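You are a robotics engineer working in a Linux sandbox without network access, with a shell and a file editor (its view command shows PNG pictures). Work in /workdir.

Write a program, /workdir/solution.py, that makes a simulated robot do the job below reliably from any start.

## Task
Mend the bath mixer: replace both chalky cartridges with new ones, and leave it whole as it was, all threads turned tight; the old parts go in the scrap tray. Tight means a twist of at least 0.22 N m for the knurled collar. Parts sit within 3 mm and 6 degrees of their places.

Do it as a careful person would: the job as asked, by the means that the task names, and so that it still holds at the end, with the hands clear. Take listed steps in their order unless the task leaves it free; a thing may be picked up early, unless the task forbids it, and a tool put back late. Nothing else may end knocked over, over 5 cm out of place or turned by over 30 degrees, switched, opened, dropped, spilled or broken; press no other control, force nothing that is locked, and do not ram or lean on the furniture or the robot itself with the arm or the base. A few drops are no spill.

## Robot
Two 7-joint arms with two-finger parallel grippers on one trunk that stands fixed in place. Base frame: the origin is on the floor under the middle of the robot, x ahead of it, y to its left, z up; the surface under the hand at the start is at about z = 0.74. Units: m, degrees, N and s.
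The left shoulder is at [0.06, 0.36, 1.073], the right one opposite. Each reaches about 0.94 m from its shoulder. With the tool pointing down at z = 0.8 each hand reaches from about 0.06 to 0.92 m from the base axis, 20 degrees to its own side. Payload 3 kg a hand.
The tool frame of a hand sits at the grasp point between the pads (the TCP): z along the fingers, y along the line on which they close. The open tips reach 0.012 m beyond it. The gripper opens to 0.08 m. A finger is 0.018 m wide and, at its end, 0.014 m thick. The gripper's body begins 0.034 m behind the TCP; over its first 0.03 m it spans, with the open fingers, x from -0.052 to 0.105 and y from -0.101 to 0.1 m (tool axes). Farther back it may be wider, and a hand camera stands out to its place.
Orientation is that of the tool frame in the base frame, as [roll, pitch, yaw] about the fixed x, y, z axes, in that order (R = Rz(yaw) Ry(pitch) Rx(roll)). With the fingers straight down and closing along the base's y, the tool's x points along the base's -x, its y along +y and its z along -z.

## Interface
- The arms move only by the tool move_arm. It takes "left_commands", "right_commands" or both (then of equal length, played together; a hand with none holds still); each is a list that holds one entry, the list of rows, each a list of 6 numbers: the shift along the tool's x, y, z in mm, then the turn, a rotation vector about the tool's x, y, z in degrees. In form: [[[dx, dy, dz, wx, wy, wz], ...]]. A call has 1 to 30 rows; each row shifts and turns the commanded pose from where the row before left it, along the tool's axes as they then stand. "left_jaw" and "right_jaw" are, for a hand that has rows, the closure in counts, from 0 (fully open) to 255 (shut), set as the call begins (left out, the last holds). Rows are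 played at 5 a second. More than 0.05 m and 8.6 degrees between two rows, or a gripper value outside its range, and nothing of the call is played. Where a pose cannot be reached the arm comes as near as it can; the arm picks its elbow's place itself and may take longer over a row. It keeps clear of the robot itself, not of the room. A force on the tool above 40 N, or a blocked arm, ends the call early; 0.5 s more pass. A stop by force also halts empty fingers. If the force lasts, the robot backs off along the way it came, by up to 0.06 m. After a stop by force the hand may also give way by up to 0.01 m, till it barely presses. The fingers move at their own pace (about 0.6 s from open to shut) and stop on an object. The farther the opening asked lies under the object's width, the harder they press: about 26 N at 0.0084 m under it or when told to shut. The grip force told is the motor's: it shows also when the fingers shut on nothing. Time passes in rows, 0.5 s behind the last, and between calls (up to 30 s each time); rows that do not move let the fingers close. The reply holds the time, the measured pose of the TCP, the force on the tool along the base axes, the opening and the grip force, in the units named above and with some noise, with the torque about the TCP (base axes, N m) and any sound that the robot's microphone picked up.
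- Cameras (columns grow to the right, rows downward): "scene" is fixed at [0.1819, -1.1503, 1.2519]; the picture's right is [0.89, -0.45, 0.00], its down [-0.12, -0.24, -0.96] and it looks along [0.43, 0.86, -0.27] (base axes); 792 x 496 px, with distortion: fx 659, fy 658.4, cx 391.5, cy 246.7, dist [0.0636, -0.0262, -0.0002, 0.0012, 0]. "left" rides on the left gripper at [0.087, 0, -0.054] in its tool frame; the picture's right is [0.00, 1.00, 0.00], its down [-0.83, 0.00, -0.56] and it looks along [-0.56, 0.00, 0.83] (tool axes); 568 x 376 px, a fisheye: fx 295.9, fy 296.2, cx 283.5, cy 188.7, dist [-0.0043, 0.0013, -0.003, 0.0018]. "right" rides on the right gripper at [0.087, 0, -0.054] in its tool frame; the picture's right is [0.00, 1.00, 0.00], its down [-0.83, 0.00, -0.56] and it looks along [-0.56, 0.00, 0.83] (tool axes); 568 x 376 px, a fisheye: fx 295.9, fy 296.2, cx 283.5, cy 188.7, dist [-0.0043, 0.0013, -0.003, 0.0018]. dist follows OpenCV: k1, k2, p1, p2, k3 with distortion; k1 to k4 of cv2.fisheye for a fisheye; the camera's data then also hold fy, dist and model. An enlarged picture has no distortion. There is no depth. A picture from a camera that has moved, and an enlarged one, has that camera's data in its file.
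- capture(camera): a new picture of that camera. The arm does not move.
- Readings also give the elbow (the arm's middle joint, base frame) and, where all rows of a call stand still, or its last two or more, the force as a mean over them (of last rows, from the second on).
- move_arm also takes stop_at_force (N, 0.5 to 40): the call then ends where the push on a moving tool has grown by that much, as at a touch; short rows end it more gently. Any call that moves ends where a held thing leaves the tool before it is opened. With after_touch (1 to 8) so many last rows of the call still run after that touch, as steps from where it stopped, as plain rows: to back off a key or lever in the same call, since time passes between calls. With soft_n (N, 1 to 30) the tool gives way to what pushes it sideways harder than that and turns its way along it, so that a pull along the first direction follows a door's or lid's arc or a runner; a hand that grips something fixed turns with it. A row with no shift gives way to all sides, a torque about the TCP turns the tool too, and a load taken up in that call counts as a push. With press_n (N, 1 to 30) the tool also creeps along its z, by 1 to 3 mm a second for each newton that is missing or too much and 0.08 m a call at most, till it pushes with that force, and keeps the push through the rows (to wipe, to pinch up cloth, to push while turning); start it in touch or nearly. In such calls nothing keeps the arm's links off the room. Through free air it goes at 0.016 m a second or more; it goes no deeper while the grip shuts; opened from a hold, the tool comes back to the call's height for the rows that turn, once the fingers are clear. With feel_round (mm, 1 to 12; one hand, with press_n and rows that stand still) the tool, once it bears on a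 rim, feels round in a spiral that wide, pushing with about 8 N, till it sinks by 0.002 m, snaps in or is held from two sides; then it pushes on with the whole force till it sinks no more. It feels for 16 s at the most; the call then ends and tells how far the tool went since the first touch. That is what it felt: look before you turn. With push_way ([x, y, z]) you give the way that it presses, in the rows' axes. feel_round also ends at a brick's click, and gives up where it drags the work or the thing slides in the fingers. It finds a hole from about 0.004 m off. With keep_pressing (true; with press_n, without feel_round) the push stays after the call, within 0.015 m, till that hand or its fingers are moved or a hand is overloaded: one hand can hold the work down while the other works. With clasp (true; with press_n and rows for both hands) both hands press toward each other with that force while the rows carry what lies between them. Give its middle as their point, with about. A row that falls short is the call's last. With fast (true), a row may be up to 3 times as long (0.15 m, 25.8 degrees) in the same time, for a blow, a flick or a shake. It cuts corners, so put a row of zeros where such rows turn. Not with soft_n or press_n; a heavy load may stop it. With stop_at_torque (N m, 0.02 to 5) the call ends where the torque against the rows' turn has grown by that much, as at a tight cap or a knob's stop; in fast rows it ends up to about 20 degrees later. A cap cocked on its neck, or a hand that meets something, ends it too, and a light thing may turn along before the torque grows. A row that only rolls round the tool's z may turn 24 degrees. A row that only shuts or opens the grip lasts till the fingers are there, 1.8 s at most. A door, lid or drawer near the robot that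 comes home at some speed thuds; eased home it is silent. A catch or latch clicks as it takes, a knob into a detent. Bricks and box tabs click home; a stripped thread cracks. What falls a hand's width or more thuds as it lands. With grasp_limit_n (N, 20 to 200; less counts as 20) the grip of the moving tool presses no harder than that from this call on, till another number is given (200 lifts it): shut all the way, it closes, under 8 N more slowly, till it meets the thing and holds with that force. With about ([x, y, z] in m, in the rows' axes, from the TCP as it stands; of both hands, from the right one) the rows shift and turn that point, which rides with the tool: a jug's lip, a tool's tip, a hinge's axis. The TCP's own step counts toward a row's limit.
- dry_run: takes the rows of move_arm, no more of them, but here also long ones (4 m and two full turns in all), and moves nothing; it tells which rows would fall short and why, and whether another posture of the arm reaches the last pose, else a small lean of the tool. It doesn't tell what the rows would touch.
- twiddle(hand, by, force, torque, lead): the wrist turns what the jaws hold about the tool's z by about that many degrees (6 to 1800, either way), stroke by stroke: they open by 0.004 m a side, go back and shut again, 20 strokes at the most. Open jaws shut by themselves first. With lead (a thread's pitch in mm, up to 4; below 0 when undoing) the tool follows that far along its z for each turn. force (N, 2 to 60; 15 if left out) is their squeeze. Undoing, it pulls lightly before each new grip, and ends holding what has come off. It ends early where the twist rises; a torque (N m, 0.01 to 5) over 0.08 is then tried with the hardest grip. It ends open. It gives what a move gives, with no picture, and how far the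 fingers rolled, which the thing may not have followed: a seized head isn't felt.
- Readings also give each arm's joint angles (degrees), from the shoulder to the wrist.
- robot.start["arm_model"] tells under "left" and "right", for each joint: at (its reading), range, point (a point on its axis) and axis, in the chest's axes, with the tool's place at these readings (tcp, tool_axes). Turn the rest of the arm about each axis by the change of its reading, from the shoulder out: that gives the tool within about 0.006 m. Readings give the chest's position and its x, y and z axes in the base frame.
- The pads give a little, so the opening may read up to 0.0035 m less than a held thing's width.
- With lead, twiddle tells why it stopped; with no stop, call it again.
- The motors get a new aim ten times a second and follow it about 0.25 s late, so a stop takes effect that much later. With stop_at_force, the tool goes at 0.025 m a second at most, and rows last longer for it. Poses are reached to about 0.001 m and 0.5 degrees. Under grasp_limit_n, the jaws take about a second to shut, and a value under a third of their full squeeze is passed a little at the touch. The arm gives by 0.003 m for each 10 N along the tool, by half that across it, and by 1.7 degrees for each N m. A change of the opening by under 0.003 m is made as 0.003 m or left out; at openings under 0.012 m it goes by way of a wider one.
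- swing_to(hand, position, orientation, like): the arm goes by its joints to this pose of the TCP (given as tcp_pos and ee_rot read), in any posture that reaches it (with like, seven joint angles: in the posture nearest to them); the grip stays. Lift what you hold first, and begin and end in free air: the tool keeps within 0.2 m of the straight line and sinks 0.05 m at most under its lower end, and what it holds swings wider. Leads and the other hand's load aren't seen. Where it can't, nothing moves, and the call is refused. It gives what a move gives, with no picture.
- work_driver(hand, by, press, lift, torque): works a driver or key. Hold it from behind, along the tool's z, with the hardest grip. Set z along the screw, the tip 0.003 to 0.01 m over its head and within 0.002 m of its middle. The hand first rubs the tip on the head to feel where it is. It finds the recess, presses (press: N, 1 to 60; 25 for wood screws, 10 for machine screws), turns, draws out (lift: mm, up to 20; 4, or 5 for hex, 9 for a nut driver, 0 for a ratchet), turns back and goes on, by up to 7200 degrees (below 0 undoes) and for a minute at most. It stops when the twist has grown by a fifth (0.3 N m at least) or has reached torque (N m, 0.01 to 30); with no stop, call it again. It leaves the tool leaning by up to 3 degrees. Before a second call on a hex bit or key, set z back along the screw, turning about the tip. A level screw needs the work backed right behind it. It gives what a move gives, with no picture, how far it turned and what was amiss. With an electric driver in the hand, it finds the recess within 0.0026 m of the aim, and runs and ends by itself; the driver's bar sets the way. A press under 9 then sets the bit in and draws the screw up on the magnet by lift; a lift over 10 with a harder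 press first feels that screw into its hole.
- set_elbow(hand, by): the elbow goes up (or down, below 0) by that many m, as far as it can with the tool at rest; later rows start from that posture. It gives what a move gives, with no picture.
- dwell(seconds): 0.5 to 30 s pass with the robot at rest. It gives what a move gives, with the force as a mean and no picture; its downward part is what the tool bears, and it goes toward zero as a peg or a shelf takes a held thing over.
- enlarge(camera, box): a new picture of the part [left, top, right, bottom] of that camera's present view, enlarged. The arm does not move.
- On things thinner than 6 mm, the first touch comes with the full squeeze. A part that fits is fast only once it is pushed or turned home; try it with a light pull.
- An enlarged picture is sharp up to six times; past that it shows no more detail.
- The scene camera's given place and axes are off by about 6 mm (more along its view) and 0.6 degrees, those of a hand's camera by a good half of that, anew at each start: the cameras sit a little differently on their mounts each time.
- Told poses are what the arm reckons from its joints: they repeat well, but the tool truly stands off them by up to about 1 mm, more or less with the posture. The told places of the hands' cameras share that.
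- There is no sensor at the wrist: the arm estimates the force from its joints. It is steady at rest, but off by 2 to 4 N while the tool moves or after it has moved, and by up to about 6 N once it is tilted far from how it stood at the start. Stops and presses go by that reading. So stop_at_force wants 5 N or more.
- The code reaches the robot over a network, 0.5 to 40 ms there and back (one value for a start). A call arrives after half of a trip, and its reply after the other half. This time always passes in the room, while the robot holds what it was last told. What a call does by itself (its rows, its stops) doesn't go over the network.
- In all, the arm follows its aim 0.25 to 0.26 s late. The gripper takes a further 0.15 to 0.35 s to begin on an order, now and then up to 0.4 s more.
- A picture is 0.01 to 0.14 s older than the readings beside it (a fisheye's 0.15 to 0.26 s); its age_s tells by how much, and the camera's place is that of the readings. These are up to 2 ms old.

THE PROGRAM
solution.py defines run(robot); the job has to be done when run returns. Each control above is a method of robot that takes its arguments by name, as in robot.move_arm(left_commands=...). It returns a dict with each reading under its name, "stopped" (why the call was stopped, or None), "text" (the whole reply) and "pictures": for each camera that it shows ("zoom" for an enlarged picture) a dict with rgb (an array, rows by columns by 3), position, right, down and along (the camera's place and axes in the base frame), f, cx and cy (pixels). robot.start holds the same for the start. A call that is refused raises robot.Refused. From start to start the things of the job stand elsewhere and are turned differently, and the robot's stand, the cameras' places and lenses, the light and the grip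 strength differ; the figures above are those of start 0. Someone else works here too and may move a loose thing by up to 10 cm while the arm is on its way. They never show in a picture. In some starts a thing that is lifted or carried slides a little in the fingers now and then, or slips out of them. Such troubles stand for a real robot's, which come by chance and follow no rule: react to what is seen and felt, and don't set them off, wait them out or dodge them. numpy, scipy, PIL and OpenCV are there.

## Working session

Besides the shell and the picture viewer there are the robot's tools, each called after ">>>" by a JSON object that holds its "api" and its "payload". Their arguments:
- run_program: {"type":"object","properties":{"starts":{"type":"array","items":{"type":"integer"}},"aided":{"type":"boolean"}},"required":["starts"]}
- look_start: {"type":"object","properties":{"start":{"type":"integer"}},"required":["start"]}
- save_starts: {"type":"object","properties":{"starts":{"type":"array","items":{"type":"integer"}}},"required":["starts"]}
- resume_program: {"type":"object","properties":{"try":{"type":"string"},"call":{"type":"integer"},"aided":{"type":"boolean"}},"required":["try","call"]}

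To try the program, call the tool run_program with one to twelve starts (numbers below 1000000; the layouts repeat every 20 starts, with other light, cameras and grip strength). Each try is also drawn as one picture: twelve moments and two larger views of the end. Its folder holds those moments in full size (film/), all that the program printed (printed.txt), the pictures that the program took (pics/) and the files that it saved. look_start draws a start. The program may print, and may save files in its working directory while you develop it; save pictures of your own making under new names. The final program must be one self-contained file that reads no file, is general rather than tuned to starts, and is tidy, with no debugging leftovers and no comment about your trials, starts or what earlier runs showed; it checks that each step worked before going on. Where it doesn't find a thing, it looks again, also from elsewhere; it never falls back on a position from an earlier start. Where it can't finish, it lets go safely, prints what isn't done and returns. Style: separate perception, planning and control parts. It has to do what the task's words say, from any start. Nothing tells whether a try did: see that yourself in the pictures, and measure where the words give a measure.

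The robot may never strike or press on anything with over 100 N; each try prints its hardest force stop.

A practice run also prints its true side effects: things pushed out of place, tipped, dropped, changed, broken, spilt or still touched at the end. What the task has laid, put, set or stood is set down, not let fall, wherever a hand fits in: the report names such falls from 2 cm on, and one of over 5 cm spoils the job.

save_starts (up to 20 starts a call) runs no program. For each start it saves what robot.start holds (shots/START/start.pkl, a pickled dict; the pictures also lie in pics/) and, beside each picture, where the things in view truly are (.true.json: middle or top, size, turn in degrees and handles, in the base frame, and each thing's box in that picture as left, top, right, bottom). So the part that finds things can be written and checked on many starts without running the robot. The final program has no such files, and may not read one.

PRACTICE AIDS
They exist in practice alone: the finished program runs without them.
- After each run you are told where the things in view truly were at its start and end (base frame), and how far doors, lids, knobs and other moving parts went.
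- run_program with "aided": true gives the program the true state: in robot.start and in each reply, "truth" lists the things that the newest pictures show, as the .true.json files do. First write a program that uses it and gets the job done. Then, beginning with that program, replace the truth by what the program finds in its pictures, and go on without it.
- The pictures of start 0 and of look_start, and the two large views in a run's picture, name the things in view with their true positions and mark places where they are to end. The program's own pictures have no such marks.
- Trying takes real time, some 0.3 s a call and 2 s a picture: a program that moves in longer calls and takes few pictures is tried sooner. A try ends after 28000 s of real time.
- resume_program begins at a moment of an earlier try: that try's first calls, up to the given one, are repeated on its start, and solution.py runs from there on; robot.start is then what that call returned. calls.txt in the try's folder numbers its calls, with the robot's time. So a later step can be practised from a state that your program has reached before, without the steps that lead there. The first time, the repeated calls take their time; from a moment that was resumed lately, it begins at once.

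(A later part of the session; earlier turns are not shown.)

View /workdir/tmp/a.png

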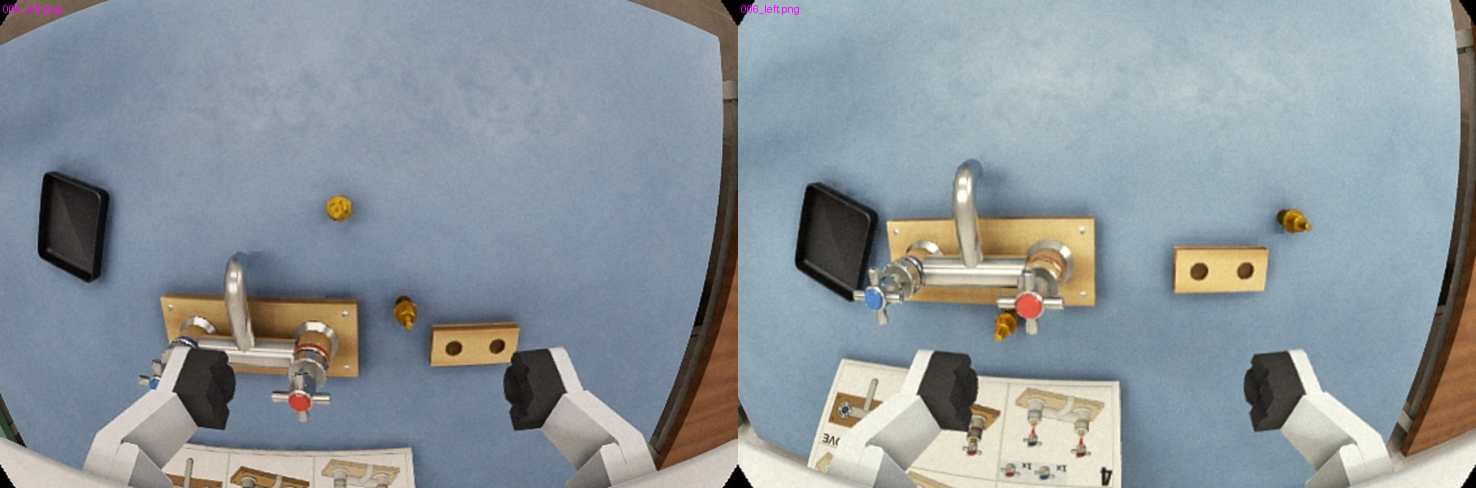

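```bash
cd /workdir && ls && wc -l src/*.py dev/*.py && cat build.sh && cat src/00_head.py src/10_geometry.py src/15_shapes.py
```

```text
build.sh
dev
pics
runs
shots
solution.py
src
start0
tmp
   26 src/00_head.py
  195 src/10_geometry.py
   91 src/15_shapes.py
  243 src/20_view.py
  370 src/30_world.py
  186 src/40_planning.py
   79 src/50_control.py
  329 src/60_job.py
   20 dev/adjust.py
   58 dev/debug.py
   13 dev/devlib.py
   49 dev/fitdims.py
   25 dev/kin.py
   55 dev/lib0.py
   13 dev/mont.py
 1752 total
#!/bin/bash
cd /workdir
if [ "$1" = dev ]; then cat src/*.py dev/debug.py $2 > solution.py; else cat src/*.py > solution.py; fi
python3 -c "import runpy;runpy.run_path('solution.py')" && wc -l solution.py
"""Mend the bath mixer: swap both chalky cartridges for new ones.

Each hand serves the tap on its own side.  It takes off the handle and the collar and parks them on
the table, pulls the old cartridge for the scrap tray, and builds the tap up again round a new one.
What one hand cannot reach, the other passes to it by way of the table.

The file has five parts: geometry, perception, planning, control and the job itself.
Lengths are in metres unless a name or a comment says mm; angles are in degrees.
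"""
import functools
import heapq
import itertools
from dataclasses import dataclass

import cv2
import numpy as np
from scipy.optimize import least_squares
from scipy.spatial.transform import Rotation

MM = 0.001
UP = np.array([0.0, 0.0, 1.0])


class Trouble(Exception):
    """A step did not work out."""


# ======================================================================================================
# Geometry: poses, solids, and the shapes of the things
# ======================================================================================================

def pose(position=(0, 0, 0), rotation=np.eye(3)):
    matrix = np.eye(4)
    matrix[:3, :3], matrix[:3, 3] = rotation, position
    return matrix


def turn(axis, degrees):
    return Rotation.from_euler(axis, degrees, degrees=True).as_matrix()


def apply(matrix, points):
    return np.asarray(points) @ matrix[:3, :3].T + matrix[:3, 3]


def inverse(matrix):
    return pose(-matrix[:3, :3].T @ matrix[:3, 3], matrix[:3, :3].T)


def shifted(matrix, offset):
    return pose(matrix[:3, 3] + offset, matrix[:3, :3])


def lifted(matrix, height):
    return shifted(matrix, UP * height)


def spun(matrix, degrees):
    """The pose turned about its own z axis."""
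    return matrix @ pose(rotation=turn("z", degrees))


def nudge(step):
    """A small motion, given as three shifts in mm and a rotation vector."""
    return pose(np.asarray(step[:3]) * MM, Rotation.from_rotvec(step[3:], degrees=True).as_matrix())


def unit(vectors):
    return vectors / (np.linalg.norm(vectors, axis=-1, keepdims=True) + 1e-12)


def wrap(degrees, period=360.0):
    return (degrees + period / 2) % period - period / 2


def heading(vector):
    return float(np.degrees(np.arctan2(vector[1], vector[0])))


def angle_between(a, b):
    return float(np.degrees(np.arctan2(np.linalg.norm(np.cross(a, b)), np.dot(a, b))))


def level_distance(a, b):
    return float(np.linalg.norm(np.subtract(a[:2], b[:2])))


def lattice(*axes):
    return np.stack(np.meshgrid(*axes, indexing="ij"), -1).reshape(-1, len(axes))


class Lathe:
    """A solid turned about its z axis.  Outside and bore are lists of (radius, height) in mm."""

    def __init__(self, outside, bore=(), place=np.eye(4), rims=None, flanks=True):
        self.outside = np.array(outside, float) * MM
        self.bore = np.array(bore, float).reshape(-1, 2) * MM
        self.place, self.flanks = place, flanks
        self.rims = np.vstack([self.outside, self.bore]) if rims is None else np.reshape(rims, (-1, 2)) * MM

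    @staticmethod
    def _radius_at(profile, height):
        rising = profile[:, 1] + 1e-7 * np.arange(len(profile))
        return np.interp(height, rising, profile[:, 0], left=-1.0, right=-1.0)

    def contains(self, points, skin):
        local = apply(inverse(self.place), points)
        radius, height = np.hypot(local[..., 0], local[..., 1]), local[..., 2]
        inside = np.ones(radius.shape, bool)
        for level in (height - skin, height + skin):
            inside &= radius < self._radius_at(self.outside, level) - skin
            if len(self.bore):
                inside &= radius > self._radius_at(self.bore, level) + skin
        return inside

    def distance(self, points):
        """Distance to the stack of cylinders that encloses the solid."""
        local = apply(inverse(self.place), points)
        radius, height = np.hypot(local[..., 0], local[..., 1]), local[..., 2]
        nearest = np.full(radius.shape, np.inf)
        for (r0, h0), (r1, h1) in zip(self.outside, self.outside[1:]):
            if h1 > h0:
                across, along = radius - max(r0, r1), np.maximum(h0 - height, height - h1)
                outside = np.hypot(np.maximum(across, 0), np.maximum(along, 0))
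                nearest = np.minimum(nearest, outside + np.minimum(np.maximum(across, along), 0))
        return nearest

    def edges(self, eye, spacing):
        """Points and tangents along the rims, and along the flanks as seen from the eye."""
        points, tangents = [np.zeros((0, 3))], [np.zeros((0, 3))]
        for radius, height in self.rims:
            angles = np.linspace(0, 2 * np.pi, max(8, int(2 * np.pi * radius / spacing)), endpoint=False)
            points.append(np.c_[radius * np.cos(angles), radius * np.sin(angles), np.full(len(angles), height)])
            tangents.append(np.c_[-np.sin(angles), np.cos(angles), np.zeros(len(angles))])
        eye = apply(inverse(self.place), eye)
        for (r0, h0), (r1, h1) in zip(self.outside, self.outside[1:]):
            if not self.flanks or h1 - h0 < 2 * MM:
                continue
            grazing = (r0 + (r1 - r0) / (h1 - h0) * (eye[2] - h0)) / (np.hypot(eye[0], eye[1]) + 1e-9)
            if abs(grazing) >= 1:
                continue
            count = max(1, int((h1 - h0) / spacing))
            share = ((np.arange(count) + 0.5) / count)[:, None]
            for side in (1, -1):
                angle = np.arctan2(eye[1], eye[0]) + side * np.arccos(grazing)
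                low, high = (np.array([r * np.cos(angle), r * np.sin(angle), h]) for r, h in ((r0, h0), (r1, h1)))
                points.append(low + share * (high - low))
                tangents.append(np.tile(unit(high - low), (count, 1)))
        return apply(self.place, np.vstack(points)), np.vstack(tangents) @ self.place[:3, :3].T

    @functools.cache
    def skins(self, spacing):
        """Points on the outside, in one array for each solid."""
        rings = []
        for start, end in zip(self.outside, self.outside[1:]):
            for radius, height in np.linspace(start, end, 2 + int(np.linalg.norm(end - start) / spacing)):
                angles = np.linspace(0, 2 * np.pi, max(8, int(2 * np.pi * radius / spacing)), endpoint=False)
                rings.append(np.c_[radius * np.cos(angles), radius * np.sin(angles), np.full(len(angles), height)])
        return [apply(self.place, np.unique(np.vstack(rings), axis=0))]


class Box:
    """A box between two corners, given in mm, with its upright edges rounded by `corner` mm."""

    def __init__(self, low, high, place=np.eye(4), corner=0.0):
        low, high = np.array(low) * MM, np.array(high) * MM
        self.half, self.corner = (high - low) / 2, corner * MM
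        self.place = place @ pose((low + high) / 2)

    def distance(self, points):
        gap = np.abs(apply(inverse(self.place), points)) - self.half + [self.corner, self.corner, 0]
        across = (np.hypot(np.maximum(gap[..., 0], 0), np.maximum(gap[..., 1], 0))
                  + np.minimum(np.maximum(gap[..., 0], gap[..., 1]), 0) - self.corner)
        along = gap[..., 2]
        return np.hypot(np.maximum(across, 0), np.maximum(along, 0)) + np.minimum(np.maximum(across, along), 0)

    def contains(self, points, skin):
        return self.distance(points) < -skin

    def edges(self, eye, spacing):
        """Points and tangents along the straight edges of the top and the bottom."""
        points, tangents = [], []
        for along, side, level in itertools.product((0, 1), (-1, 1), (-1, 1)):
            length = self.half[along] - self.corner
            line = np.tile(self.half * [side, side, level], (max(2, int(2 * length / spacing)), 1))
            line[:, along] = np.linspace(-length, length, len(line) + 2)[1:-1]
            points.append(line)
            tangents.append(np.tile(np.eye(3)[along], (len(line), 1)))
        return apply(self.place, np.vstack(points)), np.vstack(tangents) @ self.place[:3, :3].T

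    @functools.cache
    def skins(self, spacing):
        grid = lattice(*(np.linspace(-half, half, 2 + int(2 * half / spacing)) for half in self.half))
        return [apply(self.place, grid[np.isclose(np.abs(grid), self.half).any(axis=1)])]


@dataclass
class Body:
    """Solids, or other bodies, at a pose."""
    solids: tuple
    place: np.ndarray

    def contains(self, points, skin):
        local = apply(inverse(self.place), points)
        return np.any([solid.contains(local, skin) for solid in self.solids], axis=0)

    def distance(self, points):
        local = apply(inverse(self.place), points)
        return np.min([solid.distance(local) for solid in self.solids], axis=0)

    def skins(self, spacing):
        return [apply(self.place, skin) for solid in self.solids for skin in solid.skins(spacing)]

    def skin(self, spacing=5 * MM):
        return np.vstack(self.skins(spacing))

    def edges(self, eye, spacing):
        found = [solid.edges(apply(inverse(self.place), eye), spacing) for solid in self.solids]
        points, tangents = (np.vstack(part) for part in zip(*found))
        return apply(self.place, points), tangents @ self.place[:3, :3].T



def rod(start, end, radius):
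    """A round bar between two points, all in mm."""
    start, end = np.array(start, float), np.array(end, float)
    rotation = Rotation.align_vectors([end - start], [UP])[0].as_matrix()
    return Lathe([(radius, 0), (radius, np.linalg.norm(end - start))], place=pose(start * MM, rotation), rims=[])


def at_height(millimetres):
    return pose(UP * millimetres * MM)


# The loose parts have their origin in the middle of their underside.
CARTRIDGE = (Lathe([(9.5, 0), (9.5, 24), (13.5, 24), (13.5, 27.3), (12.9, 27.9), (9, 27.9), (9, 44.9), (8, 45.9),
                    (4, 45.9), (4, 63), (3, 64)],
                   rims=[(9.5, 0), (9.5, 3.5), (13.5, 24), (13.5, 27.3), (9, 27.9), (9, 44.9), (8, 45.9), (4, 45.9),
                         (4, 63), (3, 64)]),)
COLLAR = (Lathe([(20.1, 0), (20.1, 18), (19.1, 19)], [(15.5, 0), (15.5, 16), (9.4, 16), (9.4, 18.5), (9.9, 19)],
                rims=[(20.1, 0), (15.5, 0), (20.1, 18), (19.1, 19), (9.9, 19)]),)
HANDLE = (Lathe([(12.5, 0), (12.5, 28.4), (11, 29.9), (11, 32), (9, 33)],
                rims=[(12.5, 0), (12.5, 28.4), (11, 29.9), (9, 33)]),
          *(Lathe([(4.5, 11), (6.25, 26.4), (3.6, 28.5)], rims=[(3.6, 28.5)],
                  place=pose(UP * 21.9 * MM, turn("z", angle) @ turn("y", 90))) for angle in (0, 90, 180, 270)))

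# The fixtures have their origin on the table.  The mixer's y axis points to the hot tap, its spout along -x.
PILLAR = (Lathe([(28.2, 20), (21.1, 26.1), (21.1, 67.6), (20.1, 68.6), (15.15, 68.6), (15.15, 82.9), (14.1, 84)],
                [(10.2, 60), (10.2, 82.75), (11.45, 84)],
                rims=[(28.2, 20), (21.1, 26.1), (21.2, 59.25), (21.2, 65.25), (20.1, 68.6), (15.15, 82.9), (14.1, 84),
                      (10.2, 82.75), (11.45, 84)]),)
MIXER = (Box((-50, -128, 0), (50, 128, 20)), rod((0, -56, 47), (0, 56, 47), 17),
         rod((-12, 0, 52), (-78, 0, 68), 10.5), rod((-76, 0, 69), (-102, 0, 60), 10.5),
         rod((-100, 0, 64), (-107, 0, 35), 10.5))
TAP_SPACING = 0.150
TRAY = (Box((-60, -65, 0), (60, 65, 25), corner=12),)
TRAY_FLOOR = 4 * MM
BLOCK = (Box((-55, -25, 0), (55, 25, 18)),)
LEAFLET = (Box((0, -210, -1), (298, 210, 0), place=pose(rotation=turn("y", -63))),)
LEAFLET_STAND = (Box((105, -210, 0), (195, 210, 190)),)
STRAY = (Lathe([(25, 0), (25, 65)]),)

# The hand, in the tool frame; a finger has its pad in the plane y = 0.
FINGER = (Box((-9.5, 0, -10), (9.5, 14, 12)), Box((-10.5, 4, -22), (10.5, 21, -8)), Box((-11, 10, -36), (11, 27, -18)))
PALM = (Box((-25, -102, -60), (25, 102, -34)),)
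WRIST = (Box((-33, -103, -135), (33, 103, -55)), Box((-53, -18, -75), (-20, 18, -34)),
         Box((76, -15, -80), (114, 15, -41)), rod((25, 0, -94), (90, 0, -62), 8), rod((0, 0, -100), (0, 0, -320), 55))


def jaws(opening):
    return (*PALM, *(Body(FINGER, spun(np.eye(4), side) @ pose((0, opening / 2, 0))) for side in (0, 180)))


@dataclass(frozen=True)
class Grasp:
    height: float          # of the point on the part's axis that comes between the pads
    width: float           # of the part there
    beyond: float = 0.0    # how far beyond the TCP that point lies


@dataclass(frozen=True, eq=False)
class Kind:
    """What is known of one kind of thing.  Heights are those of its underside."""
    solids: tuple
    height: float
    period: float = 0.0    # it looks the same again after this turn about its axis; 0 if it is round
    marks: tuple = ()      # solids whose outside shows its colour
    falls: tuple = ()      # the tilts at which it may come to lie
    grasps: tuple = ()     # the first is the one to fit it by
    entry: float = 0.0     # the height on a tap at which a narrow fit begins,
    rest: float = 0.0      # the one down to which it is pushed,
    seat: float = 0.0      # and the one at which it belongs
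    push: float = 0.0      # in N

    def resting(self, position, yaw=0.0, tilt=0.0):
        """Its pose with its middle straight over that point of a level surface, on which it rests."""
        rotation = turn("z", yaw) @ turn("y", tilt) @ turn("z", self.period / 2 if tilt else 0)
        lowest = Body(self.solids, pose(rotation=rotation)).skin()[:, 2].min()
        return pose(position - rotation[:, 2] * [1, 1, 0] * self.height / 2 - UP * lowest, rotation)


CARTRIDGES = Kind(CARTRIDGE, 64 * MM, marks=(Lathe([(9.6, 6), (9.6, 22)]), Lathe([(9.2, 30), (9.2, 44)])),
                  falls=(81, 90, 104), grasps=(Grasp(42.5 * MM, 18 * MM), Grasp(59.5 * MM, 8 * MM)),
                  entry=84 * MM, rest=60 * MM, seat=60 * MM, push=30)
COLLARS = Kind(COLLAR, 19 * MM, falls=(180, 90), grasps=(Grasp(13 * MM, 40 * MM, 7.5 * MM),),
               entry=90 * MM, rest=77.5 * MM, seat=72 * MM, push=6)
HANDLES = Kind(HANDLE, 33 * MM, period=90, marks=(Lathe([(2, 33.2), (7, 33.2)]),),
               falls=(180, 59, 155), grasps=(Grasp(20 * MM, 31 * MM),),
               entry=124 * MM, rest=106 * MM, seat=106 * MM, push=15)
PILLARS = Kind(PILLAR, 84 * MM)
TRAYS = Kind(TRAY, 25 * MM, period=180, marks=(Box((-40, -40, 25.2), (40, 40, 25.4)),))
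BLOCKS = Kind(BLOCK, 18 * MM, period=180, marks=(Box((-50, -20, 18.2), (50, 20, 18.4)),))
```

```bash
cd /workdir && cat src/20_view.py src/30_world.py
```

```text
# ======================================================================================================
# Perception: pictures, and shapes fitted to their edges
# ======================================================================================================

class View:
    """A picture and its camera.  `mount` turns the camera's told pose into its true one."""

    def __init__(self, picture, mount=np.eye(4)):
        self.rgb = np.ascontiguousarray(picture["rgb"][..., :3])
        axes = np.array([picture["right"], picture["down"], picture["along"]], float).T
        self.told = pose(picture["position"], Rotation.from_matrix(axes).as_matrix())
        self.place = self.told @ mount
        self.focal = np.array([picture["f"], picture.get("fy", picture["f"])], float)
        self.centre = np.array([picture["cx"], picture["cy"]], float)
        self.fisheye = np.array(picture["dist"], float) if picture.get("model") == "fisheye" else None
        self.size = np.array(self.rgb.shape[1::-1])
        self._maps = {}

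    @property
    def eye(self):
        return self.place[:3, 3]

    def project(self, points, camera=None):
        local = apply(inverse(self.place if camera is None else camera), points)
        if self.fisheye is None:
            return local[..., :2] / np.maximum(local[..., 2:], 1e-6) * self.focal + self.centre
        radius = np.hypot(local[..., :1], local[..., 1:2]) + 1e-12
        angle = np.arctan2(radius, local[..., 2:])
        angle = angle * np.polyval([*self.fisheye[::-1], 1.0], np.minimum(angle, 1.3) ** 2)
        return local[..., :2] * (angle / radius) * self.focal + self.centre

    def rays(self, pixels):
        flat = (np.asarray(pixels, float) - self.centre) / self.focal
        if self.fisheye is None:
            return unit(np.concatenate([flat, np.ones_like(flat[..., :1])], -1)) @ self.place[:3, :3].T
        bent = angle = np.linalg.norm(flat, axis=-1, keepdims=True)
        for _ in range(4):
            angle = bent / np.polyval([*self.fisheye[::-1], 1.0], angle ** 2)
        return np.concatenate([unit(flat) * np.sin(angle), np.cos(angle)], -1) @ self.place[:3, :3].T

    def on_level(self, pixels, height):
        """Where the pixels' rays meet the level plane at that height."""
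        rays = self.rays(pixels)
        return self.eye + rays * ((height - self.eye[2]) / np.minimum(rays[..., 2:], -1e-3))

    def shows(self, pixels, margin=2):
        return ((pixels >= margin) & (pixels <= self.size - 1 - margin)).all(axis=-1)

    def pixel_size(self, point):
        """How many metres one pixel spans at that point."""
        return float(np.linalg.norm(point - self.eye) / self.focal[0])

    def sample(self, image, pixels):
        grid = np.asarray(pixels, np.float32).reshape(len(pixels), -1, 2)
        values = cv2.remap(image, grid, None, cv2.INTER_LINEAR, borderMode=cv2.BORDER_REPLICATE)
        return values.reshape(np.shape(pixels)[:-1] + image.shape[2:])

    def smooth(self):
        return cv2.GaussianBlur(self.rgb.astype(np.float32), (0, 0), 0.7 if self.fisheye is not None else 1.0)

    def tones(self):
        """For each pixel the logarithms of red over green, of blue over green, and of green."""
        red, green, blue = cv2.split(np.log(self.smooth + 8))
        return cv2.merge([red - green, blue - green, green])

    def slopes(self):
        """The picture's slopes along x and y, colour by colour, relative to its brightness."""
        scale = 0.125 * 150.0 / max(float(np.percentile(self.smooth, 60)), 40.0)
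        return [cv2.Sobel(self.smooth, cv2.CV_32F, *order, scale=scale) for order in ((1, 0), (0, 1))]

    def pixels(self):
        return np.stack(np.meshgrid(*map(np.arange, self.size)), -1)

    def silhouette(self, bodies, grow=0):
        """The pixels that the bodies cover, and those within `grow` pixels of them."""
        mask = np.zeros(self.rgb.shape[:2], np.uint8)
        for body in bodies:
            for skin in body.skins(12 * MM):
                skin = skin[(skin - self.eye) @ self.place[:3, 2] > 0.01]
                if len(skin):
                    cv2.fillConvexPoly(mask, cv2.convexHull(np.round(self.project(skin)).astype(np.int32)), 1)
        return cv2.dilate(mask, disc(grow)) > 0

    def slope_across(self, pixels, normals):
        """The strength of an edge at these pixels that runs square to the normals."""
        along_x, along_y = (self.sample(slope, pixels) for slope in self.slopes)
        across = np.linalg.norm(along_x * normals[..., :1] + along_y * normals[..., 1:], axis=-1)
        lengthwise = np.linalg.norm(along_y * normals[..., :1] - along_x * normals[..., 1:], axis=-1)
        return np.maximum(across - lengthwise, 0)

    def edge_maps(self, slack):
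        """For each direction of the normal, how well an edge shows within `slack` pixels (0 to 1)."""
        if slack not in self._maps:
            if slack == 0:
                along_x, along_y = self.slopes
                xx, xy, yy = ((a * b).sum(axis=-1) for a, b in ((along_x, along_x), (along_x, along_y), (along_y, along_y)))
                angles = np.arange(EDGE_DIRECTIONS) * np.pi / EDGE_DIRECTIONS
                across = np.sqrt(np.maximum([c * c * xx + 2 * c * s * xy + s * s * yy
                                             for c, s in zip(np.cos(angles), np.sin(angles))], 0))
                strength = np.maximum(across - np.roll(across, EDGE_DIRECTIONS // 2, axis=0), 0)
                self._maps[0] = saturate(strength).astype(np.float32)
            else:
                self._maps[slack] = np.array([cv2.GaussianBlur(cv2.dilate(layer, disc(slack)), (0, 0), 0.5 * slack)
                                              for layer in self.edge_maps(0)])
        return self._maps[slack]


EDGE_DIRECTIONS = 8
FAINT_EDGE = 4.0       # the slope, in grey levels a pixel, that counts as half an edge


def disc(radius):
    return cv2.getStructuringElement(cv2.MORPH_ELLIPSE, (2 * radius + 1, 2 * radius + 1))


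def saturate(strength):
    return strength ** 2 / (strength ** 2 + FAINT_EDGE ** 2)


def unhidden(points, eye, body, blockers):
    """Which of the points on the body the eye can see."""
    sights = unit(eye - points)[:, None]
    seen = ~body.contains(points[:, None] + sights * np.geomspace(0.5 * MM, 130 * MM, 36)[:, None], 0.1 * MM).any(axis=1)
    reach = np.linalg.norm(eye - points, axis=1)[:, None, None]
    steps = np.minimum(np.r_[0.3, 1, np.arange(2, 40, 2), np.arange(40, 200, 5)][:, None] * MM, reach - 0.03)
    for blocker in blockers:
        seen[seen] = ~blocker.contains((points[:, None] + sights * steps)[seen], 0.0).any(axis=1)
    return seen


class Outline:
    """The edges of a body that a view ought to show, as short pieces."""

    def __init__(self, view, body, blockers=(), spacing=6.0):
        self.view, self.place = view, body.place
        size = view.pixel_size(body.place[:3, 3])
        points, tangents = body.edges(view.eye, max(spacing * size, 0.8 * MM))
        framed = view.shows(view.project(points))
        self.framed = framed.mean()
        points, tangents = points[framed], tangents[framed]
        seen = unhidden(points, view.eye, body, blockers)
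        points, tangents = points[seen], tangents[seen]
        self.local = apply(inverse(body.place), points)
        self.pixels = view.project(points)
        self.normals = unit(view.project(points + 0.05 * MM * tangents) - self.pixels) @ [[0, 1], [-1, 0]]

    def scores(self, places, slack, most=160):
        """How well the picture bears out the outline with the body at each of these nearby poses."""
        if not len(self.local):
            return np.zeros(len(places))
        pick = np.linspace(0, len(self.local) - 1, min(most, len(self.local))).astype(int)
        angles = np.arctan2(self.normals[pick, 1], self.normals[pick, 0])
        layers = np.round(angles / np.pi * EDGE_DIRECTIONS).astype(int) % EDGE_DIRECTIONS
        points = self.local[pick] @ places[:, :3, :3].transpose(0, 2, 1) + places[:, None, :3, 3]
        pixels = np.round(self.view.project(points)).astype(int)
        columns, rows = np.clip(pixels, 0, self.view.size - 1).transpose(2, 0, 1)
        return (self.view.edge_maps(slack)[layers, rows, columns] * self.view.shows(pixels)).mean(axis=1)

    def matches(self, spread):
        """For each piece, how far along its normal the likeliest edge lies, and how much it counts."""
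        offsets = np.arange(-np.ceil(3 * spread + 1), np.ceil(3 * spread + 1) + 0.25, 0.5)
        if not len(self.local):
            return np.zeros(0), np.zeros(0)
        normals = self.normals[:, None]
        line = self.pixels[:, None] + offsets[:, None] * normals
        sideways = normals @ [[0, 1], [-1, 0]]
        strength = np.mean([self.view.slope_across(line + step * sideways, normals) for step in (-1.5, 0, 1.5)], axis=0)
        before, peak, after = strength[:, :-2], strength[:, 1:-1], strength[:, 2:]
        exact = offsets[1:-1] + 0.25 * np.clip((after - before) / np.maximum(2 * peak - before - after, 1e-6), -1, 1)
        merit = (peak >= before) * (peak > after) * saturate(peak) * np.exp(-0.5 * (exact / spread) ** 2)
        best = np.arange(len(merit)), (merit * peak ** 0.3).argmax(axis=1)
        return exact[best], merit[best]

    def support(self):
        """The share of the outline that the picture shows."""
        return float(self.matches(1.2)[1].sum() / (len(self.local) + 5))


@dataclass
class Sighting:
    place: np.ndarray
    support: float

    @property
    def good(self):
        return self.support >= 0.45


def refine(view, body, pivot, doubt, blockers):
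    """Draws the body onto the picture's edges by least squares.

    `doubt` holds the standard deviations of its shifts (mm) along and its turns about the pivot's axes.
    """
    def place(step):
        return pivot @ nudge(step) @ inverse(pivot) @ body.place

    step, doubt = np.zeros(6), np.array(doubt, float)
    for spread in (3.0, 2.0, 2.0, 1.5, 1.2, 1.0):
        outline = Outline(view, Body(body.solids, place(step)), blockers)
        offsets, weights = outline.matches(spread)
        slopes = np.array([((view.project(apply(place(step + 1e-3 * change), outline.local)) - outline.pixels)
                            * outline.normals).sum(axis=1) / 1e-3 for change in np.diag(doubt)]).T
        weights = weights / max(spread, 2.0) ** 2
        stiffness = slopes.T @ (slopes * weights[:, None]) + np.eye(6)
        step = step + np.linalg.solve(stiffness, slopes.T @ (weights * offsets) - step / doubt) * doubt
    return Sighting(place(step), Outline(view, Body(body.solids, place(step)), blockers).support())


def sweep(outline, axes, reach, step, slack, count):
    """The best few poses on a grid of shifts round the outline's own, each with its score."""
    shifts = lattice(*(np.arange(-np.ceil(most / step), np.ceil(most / step) + 1) * step for most in reach)) @ axes.T
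    places = np.tile(outline.place, (len(shifts), 1, 1))
    places[:, :3, 3] += shifts
    scores, best = outline.scores(places, slack), []
    for _ in range(count):
        index = scores.argmax()
        best.append((scores[index], places[index]))
        scores[np.linalg.norm(shifts - shifts[index], axis=1) < 1.8 * step] = 0
    return best


def fit(view, solids, guesses, reach, doubt, blockers=(), pivot=None):
    """Finds the solids in the picture, up to `reach` mm from one of the guessed poses.

    Reach and doubt go by the pivot's axes; without one, by the base's axes at the solids' origin.
    """
    axes, reach = np.eye(3) if pivot is None else pivot[:3, :3], np.array(reach) * MM
    size = view.pixel_size(guesses[0][:3, 3])
    step = max(2.5 * size, reach.max() / (16 if np.count_nonzero(reach) < 3 else 6))
    slack = int(round(0.7 * step / size))
    rough = [found for guess in guesses
             for found in sweep(Outline(view, Body(solids, guess), blockers), axes, reach, step, slack, 4)]
    rough.sort(key=lambda found: -found[0])
    finer = [sweep(Outline(view, Body(solids, place), blockers), axes, np.minimum(reach, step), step / 3,
                   max(1, slack // 3), 1)[0] for _, place in rough[:8]]
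    finer.sort(key=lambda found: -found[0])
    return max((refine(view, Body(solids, place), pose(place[:3, 3]) if pivot is None else pivot, doubt, blockers)
                for _, place in finer[:2]), key=lambda sighting: sighting.support)


# ======================================================================================================
# Perception: what stands where
# ======================================================================================================

TABLE_HEIGHT = 0.74
WORK_AREA = np.array([[0.25, -0.53], [1.02, 0.56]])


def red(tones):
    return (tones[..., 0] > 0.35) & (tones[..., 1] > -0.5)


def blue(tones):
    return tones[..., 1] - tones[..., 0] > 0.35


def brass(tones):
    return tones[..., 1] < -0.75


def chalky(tones):
    return tones[..., 1] > -0.4


def wooden(tones):
    return (tones[..., 1] < -0.22) & (tones[..., 1] > -0.75)


def black(tones):
    return (tones[..., 2] < np.log(85)) & (np.abs(tones[..., 1]) < 0.3)


def any_colour(tones):
    return np.ones(tones.shape[:-1], bool)


def in_work_area(points):
    return ((points[..., :2] > WORK_AREA[0]) & (points[..., :2] < WORK_AREA[1])).all(axis=-1)


@dataclass(eq=False)
class Thing:
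    """A thing, and where it is thought to be: on the table, or with a holder (a tap, the tray, a hand)."""
    name: str
    kind: Kind
    tint: object = any_colour
    holder: object = None
    local: np.ndarray = None
    lost: bool = True

    @property
    def place(self):
        return self.local if self.holder is None else self.holder.place @ self.local

    @property
    def body(self):
        return Body(self.kind.solids, self.place)

    @property
    def middle(self):
        return apply(self.place, UP * self.kind.height / 2)

    @property
    def tilt(self):
        return angle_between(self.place[:3, 2], UP)

    def note(self, place, holder=None):
        self.local = place if holder is None else inverse(holder.place) @ place
        self.holder, self.lost = holder, False


@dataclass(eq=False)
class Tap(Thing):
    """One side of the mixer, with the parts that it came with."""
    old: Thing = None
    collar: Thing = None
    handle: Thing = None
    handle_turn: float = 0.0


class World:
    """All that is known of the table and the things on it."""

    def __init__(self):
        self.table = TABLE_HEIGHT
        self.mixer = self.leaflet = None
        self.strays = []
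        self.tray, self.block = Thing("scrap tray", TRAYS, black), Thing("spares block", BLOCKS, wooden)
        self.spares = [Thing("new cartridge", CARTRIDGES, brass) for _ in range(2)]
        self.taps = [Tap(f"{name} tap", PILLARS, old=Thing(f"old {name} cartridge", CARTRIDGES, chalky),
< truncated lines 336-356 >
...elf):
        return [thing for thing in self.things if thing not in self.taps and (thing.lost or thing.holder in (None, self.tray))]

    def bodies(self, but=()):
        """All that stands on the table or on the mixer."""
        fixed = [Body(solids, place) for solids, place in ((MIXER, self.mixer), (LEAFLET + LEAFLET_STAND, self.leaflet))
                 if place is not None]
        return fixed + [thing.body for thing in self.things
                        if not thing.lost and thing not in but and not isinstance(thing.holder, Hand)]

    def floor(self, position, but=()):
        """The point under that position of the surface on which a part would come to rest."""
        position = np.array([*position[:2], self.table])
        surfaces = [(Body(MIXER[:1], self.mixer), 20 * MM)] if self.mixer is not None else []
        surfaces += [(thing.body, height) for thing, height in ((self.tray, TRAY_FLOOR), (self.block, BLOCKS.height))
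                     if not thing.lost and thing not in but]
        return position + UP * max([height for body, height in surfaces if body.distance(position + UP * MM) < 0], default=0)


class Camera:
    """A hand's camera."""

    def __init__(self, robot, side, tool):
        self.robot, self.side = robot, side
        self.lens = View(robot.start["pictures"][side])
        self.in_tool = inverse(tool) @ self.lens.told
        self.mount = np.eye(4)
        self.table_tone = None

    def wide(self):
        return View(self.robot.capture(camera=self.side)["pictures"][self.side], self.mount)

    def close(self, tool, points, margin):
        """An enlarged picture of the points and of `margin` metres round them."""
        camera = tool @ self.in_tool @ self.mount
        pixels = np.clip(self.lens.project(points, camera), 0, self.lens.size)
        spare = margin / np.linalg.norm(points.mean(axis=0) - camera[:3, 3]) * self.lens.focal[0]
        half = np.clip(np.ptp(pixels, axis=0).max() / 2 + spare, self.lens.size[0] / 12, self.lens.size[1] / 2 - 1)
        middle = np.clip((pixels.min(axis=0) + pixels.max(axis=0)) / 2, half, self.lens.size - half)
        box = [int(edge) for edge in (*(middle - half), *(middle + half))]
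        return View(self.robot.enlarge(camera=self.side, box=box)["pictures"]["zoom"], self.mount)

    def calibrate(self, sightings, table):
        """Works out the camera's mount, and the true pose of a tap, from views of it from several sides."""
        marks = np.array([[0, 0, 60], [0, 0, 95], [0, 0, 130]]) * MM
        start = np.r_[np.mean([place[:2, 3] for _, place in sightings], axis=0), table]

        def misfit(values):
            mount, foot = nudge(values[:6]), start + values[6:] * MM
            errors = [(apply(inverse(view.told @ mount), foot + marks) - apply(inverse(view.place) @ place, marks)) / (0.8 * MM)
                      for view, place in sightings]
            return np.r_[np.ravel(errors), values[:3] / 3.0, values[3:6] / 0.3, values[8] / 0.8]

        values = least_squares(misfit, np.zeros(9), loss="soft_l1").x
        self.mount = nudge(values[:6])
        return start + values[6:] * MM

    def not_table(self, view, world):
        """Two masks of a wide picture: the work area, and the pixels in it that have not the table's colour."""
        area = in_work_area(view.on_level(view.pixels, world.table))
        area &= (view.rays(view.pixels) @ view.place[:3, 2] > np.cos(np.radians(58)))
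        if self.table_tone is None:
            self.table_tone = np.median(view.tones[area], axis=0)
        off = view.tones - self.table_tone
        return area, area & ((np.hypot(off[..., 0], off[..., 1]) > 0.12) | (off[..., 2] < -0.85))


def blobs(view, mask, height):
    """The middles, at that height, and the areas of the mask's patches that have a sharp edge."""
    mask = cv2.morphologyEx(mask.astype(np.uint8), cv2.MORPH_OPEN, disc(1))
    count, labels, stats, centres = cv2.connectedComponentsWithStats(mask)
    sharp = cv2.dilate((np.hypot(*view.slopes).max(axis=-1) > 2 * FAINT_EDGE).astype(np.uint8), disc(1)) > 0
    sharp_pixels = np.bincount(labels[sharp], minlength=count)
    middles = view.on_level(centres[1:], height)
    return [(middle, area * view.pixel_size(middle) ** 2)
            for middle, area, edge in zip(middles, stats[1:, cv2.CC_STAT_AREA], sharp_pixels[1:]) if edge > 1.5 * area ** 0.5]


class Sight:
    """Finds things with the hands' cameras, and keeps the world up to date.  It moves nothing."""

    def __init__(self, world):
        self.world = world

    def blockers(self, hand, but=()):
        held = [part.body for part in self.world.held_by(hand) if part not in but]
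        return [Body(jaws(hand.width), hand.place), *held, *self.world.bodies(but)]

    @staticmethod
    def has_its_colour(view, thing, place, blockers):
        if not thing.kind.marks:
            return True
        marks = Body(thing.kind.marks, place).skin(3 * MM)
        marks = marks[view.shows(view.project(marks))]
        marks = marks[unhidden(marks, view.eye, Body(thing.kind.solids, place), blockers)]
        return len(marks) < 10 or thing.tint(view.sample(view.tones, view.project(marks))).mean() > 0.5

    def find_mixer(self, hand, view):
        """Looks for a red cap with a blue one at the taps' spacing, and checks the whole shape there."""
        world, height = self.world, HANDLES.seat + HANDLES.height
        blueness = cv2.GaussianBlur(view.tones[..., 1] - view.tones[..., 0], (0, 0), 2)
        yaws, candidates = np.arange(0, 360, 2), []
        for cap, area in blobs(view, red(view.tones), world.table + height):
            if in_work_area(cap) and 100e-6 < area < 900e-6:
                places = [pose(cap - UP * height, turn("z", yaw)) @ pose((0, -TAP_SPACING / 2, 0)) for yaw in yaws]
                others = view.project([apply(place, (0, -TAP_SPACING / 2, height)) for place in places])
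                merits = view.sample(blueness, others) * view.shows(others)
                candidates.append((merits.max() + min(area / 400e-6, 1), places[merits.argmax()]))
        whole = (*MIXER, *(Body(kind.solids, pose((0, side * TAP_SPACING / 2, kind.seat)))
                           for side in (1, -1) for kind in (PILLARS, COLLARS, HANDLES)))
        for _, place in sorted(candidates, key=lambda candidate: -candidate[0])[:3]:
            close = hand.camera.close(hand.place, Body(whole, place).skin(20 * MM), 15 * MM)
            sighting = fit(close, whole, [spun(place, yaw) for yaw in (-6, -3, 0, 3, 6)], (14, 14, 0), (5, 5, 3, 0.3, 0.3, 3),
                           self.blockers(hand))
            if sighting.good:
                return world.place_mixer(pose([*sighting.place[:2, 3], world.table], turn("z", heading(sighting.place[:3, 0]))))

    def find_leaflet(self, hand, view):
        """Looks for a large white patch with a straight front edge of the leaflet's width."""
        world = self.world
        white = hand.camera.not_table(view, world)[1] & chalky(view.tones) & ~black(view.tones)
        white &= ~view.silhouette(self.blockers(hand), 3)
        count, labels, stats, _ = cv2.connectedComponentsWithStats(cv2.morphologyEx(white.astype(np.uint8), cv2.MORPH_OPEN, disc(2)))
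        if count < 2:
            return
        patch = view.on_level(view.pixels[labels == 1 + stats[1:, cv2.CC_STAT_AREA].argmax()], world.table)
        hull = cv2.approxPolyDP(cv2.convexHull(patch[:, :2].astype(np.float32)), 0.01, True)[:, 0]
        guesses = []
        for start, end in zip(hull, np.roll(hull, -1, axis=0)):
            place = pose([*(start + end) / 2, world.table], turn("z", heading(end - start) + 90))
            if np.linalg.norm(end - start) > 0.25 and apply(inverse(place), view.eye)[0] < 0:
                guesses += [spun(place, yaw) @ pose((0, shift, 0)) for yaw in (-2, 0, 2) for shift in (-0.05, 0, 0.05)]
        if guesses:
            sighting = fit(view, LEAFLET, guesses, (25, 25, 0), (8, 8, 1, 0.2, 0.5, 2), self.blockers(hand))
            world.leaflet = sighting.place if sighting.good else None

    def recognise(self, hand, thing, spot):
        """Whether an enlarged picture shows the thing near that spot, standing or lying."""
        world, kind = self.world, thing.kind
        floor = world.floor(spot, [thing])
        view = hand.camera.close(hand.place, Body(kind.solids, kind.resting(floor)).skin(), 35 * MM)
        blockers = [body for body in self.blockers(hand, [thing]) if body.solids is not TRAY]
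        yaws = np.arange(0, kind.period, 7.5) if kind.period else [0]
        for tilts in ((0,), kind.falls):
            guesses = [kind.resting(floor, yaw, tilt) for tilt in tilts
                       for yaw in (np.arange(0, 360, 12) if tilt % 180 else yaws)]
            if guesses:
                sighting = fit(view, kind.solids, guesses, (22, 22, 0), (4, 4, 1.5, *[0.5 if 0 in tilts else 4] * 2, 5), blockers)
                if sighting.good and self.has_its_colour(view, thing, sighting.place, blockers):
                    self.note_resting(thing, sighting.place)
                    return True
        return False

    def note_resting(self, thing, place):
        tray = self.world.tray
        if angle_between(place[:3, 2], UP) < 3:
            place = pose(place[:3, 3], turn("z", heading(place[:3, 0])))
        thing.note(place)
        if thing is not tray and not tray.lost and tray.body.distance(np.r_[thing.middle[:2], tray.middle[2]]) < -5 * MM:
            thing.note(place, tray)

    def take_stock(self, hand):
        """Compares a wide picture with the world, and looks closer where they differ."""
        world, view = self.world, hand.camera.wide()
        if world.mixer is None:
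            self.find_mixer(hand, view)
        if world.mixer is None:
            return
        if world.leaflet is None:
            self.find_leaflet(hand, view)
        area, covered = hand.camera.not_table(view, world)

        def in_sight(but=()):
            return area & ~view.silhouette(self.blockers(hand, but), 5)

        def strange():
            return [(spot, size) for spot, size in blobs(view, covered & in_sight(), world.table + 0.02) if size > 150e-6]

        for thing in world.loose():
            free = in_sight([thing, *world.held_by(thing)])
            if not thing.lost:
                own = view.silhouette([thing.body])
                gone = (own & free).sum() > 0.5 * own.sum() > 0 and covered[own & free].mean() < 0.2
                if not gone and not any(level_distance(spot, thing.middle) < 0.17 for spot, _ in strange()):
                    continue
                thing.lost = gone
            self.search(hand, view, thing, covered & free)
        world.strays = [stray for stray in world.strays if not (view.silhouette([stray]) & in_sight()).any()]
        world.strays += [Body(STRAY, pose([*spot[:2], world.table])) for spot, _ in strange()]

    def search(self, hand, view, thing, mask):
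        """Tries the patches of the mask that could be the thing, nearest to its last place first."""
        height = self.world.table + thing.kind.height / 2
        size = np.prod(np.sort(np.ptp(Body(thing.kind.solids, np.eye(4)).skin(), axis=0))[1:])
        masks = [mask & thing.tint(view.tones)] + [mask] * (thing.kind is HANDLES)
        spots = [spot for each in masks for spot, area in blobs(view, each, height) if 0.06 * size < area < 2.5 * size]
        if thing.local is not None:
            spots.sort(key=lambda spot: level_distance(spot, thing.middle))
        return any(self.recognise(hand, thing, spot) for spot in spots[:4])

    def fit_tap(self, hand, view, tap, reach=5, height_doubt=0.8):
        world = self.world
        guess = pose([*tap.place[:2, 3], world.table], tap.place[:3, :3])
        return fit(view, world.stack(tap), [guess], (reach, reach, 0), (3, 3, height_doubt, 0.3, 0.3, 3),
                   self.blockers(hand, [tap, *world.held_by(tap)]), pivot=lifted(guess, COLLARS.entry))

    def note_tap(self, tap, sighting):
        tap.note(pose(apply(sighting.place, UP * COLLARS.entry) - UP * COLLARS.entry, tap.place[:3, :3]))

    def check(self, hand, thing):
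        """Whether an enlarged picture shows the thing about where it is thought to be; notes just where."""
        if thing.holder in self.world.taps:
            return self.check_on_tap(hand, thing)
        view = hand.camera.close(hand.place, thing.body.skin(), 20 * MM)
        blockers = [body for body in self.blockers(hand, [thing, *self.world.held_by(thing)]) if body.solids is not TRAY]
        upright = thing.tilt < 3
        turns = (-12, -6, 0, 6, 12) if thing.kind.period or not upright else (0,)
        guesses = [pose(thing.middle, turn("z", yaw)) @ shifted(thing.place, -thing.middle) for yaw in turns]
        sighting = fit(view, thing.kind.solids, guesses, (12, 12, 0), (3, 3, 0.8, *[0.4 if upright else 4] * 2, 4), blockers)
        found = sighting.good and self.has_its_colour(view, thing, sighting.place, blockers)
        if found:
            self.note_resting(thing, sighting.place)
        return found

    def check_on_tap(self, hand, part):
        tap = part.holder
        points = Body(self.world.stack(tap), tap.place).skin()
        view = hand.camera.close(hand.place, points[points[:, 2] > tap.place[2, 3] + 50 * MM], 8 * MM)
        sighting = self.fit_tap(hand, view, tap)
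        if sighting.good:
            self.note_tap(tap, sighting)
        blockers = self.blockers(hand, [part])
        turns = np.arange(-45, 45, 7.5) if part.kind.period else [0]
        sighting = fit(view, part.kind.solids, [spun(part.place, yaw) for yaw in turns], (0, 0, 12), (0.3, 0.3, 2, 1, 1, 4), blockers)
        found = sighting.good and self.has_its_colour(view, part, sighting.place, blockers)
        if found:
            part.note(sighting.place, tap)
        return found

    def check_grip(self, hand, part, tap=None):
        """Notes how the part sits in the fingers and, from the same picture, where the tap under it is."""
        points = part.body.skin()
        if tap is not None:
            points = np.vstack([points, lifted(tap.place, 55 * MM)[:3, 3] + lattice([-0.02, 0.02], [-0.02, 0.02], [0])])
        view = hand.camera.close(hand.place, points, 8 * MM)
        blockers = self.blockers(hand, [part])
        for pitches, reach in (((0,), 3), (np.arange(-48, 49, 6), 14)):
            guesses = [hand.place @ pose(rotation=turn("y", pitch)) @ part.local for pitch in pitches]
            sighting = fit(view, part.kind.solids, guesses, (reach, 0, reach), (3, 0.7, 3, 1, 4, 4), blockers, pivot=hand.place)
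            if sighting.support > 0.55:
                break
        if not sighting.good:
            raise Trouble(f"the {part.name} does not show in the fingers")
        part.note(sighting.place, hand)
        if tap is not None:
            sighting = self.fit_tap(hand, view, tap)
            if sighting.good:
                self.note_tap(tap, sighting)
```

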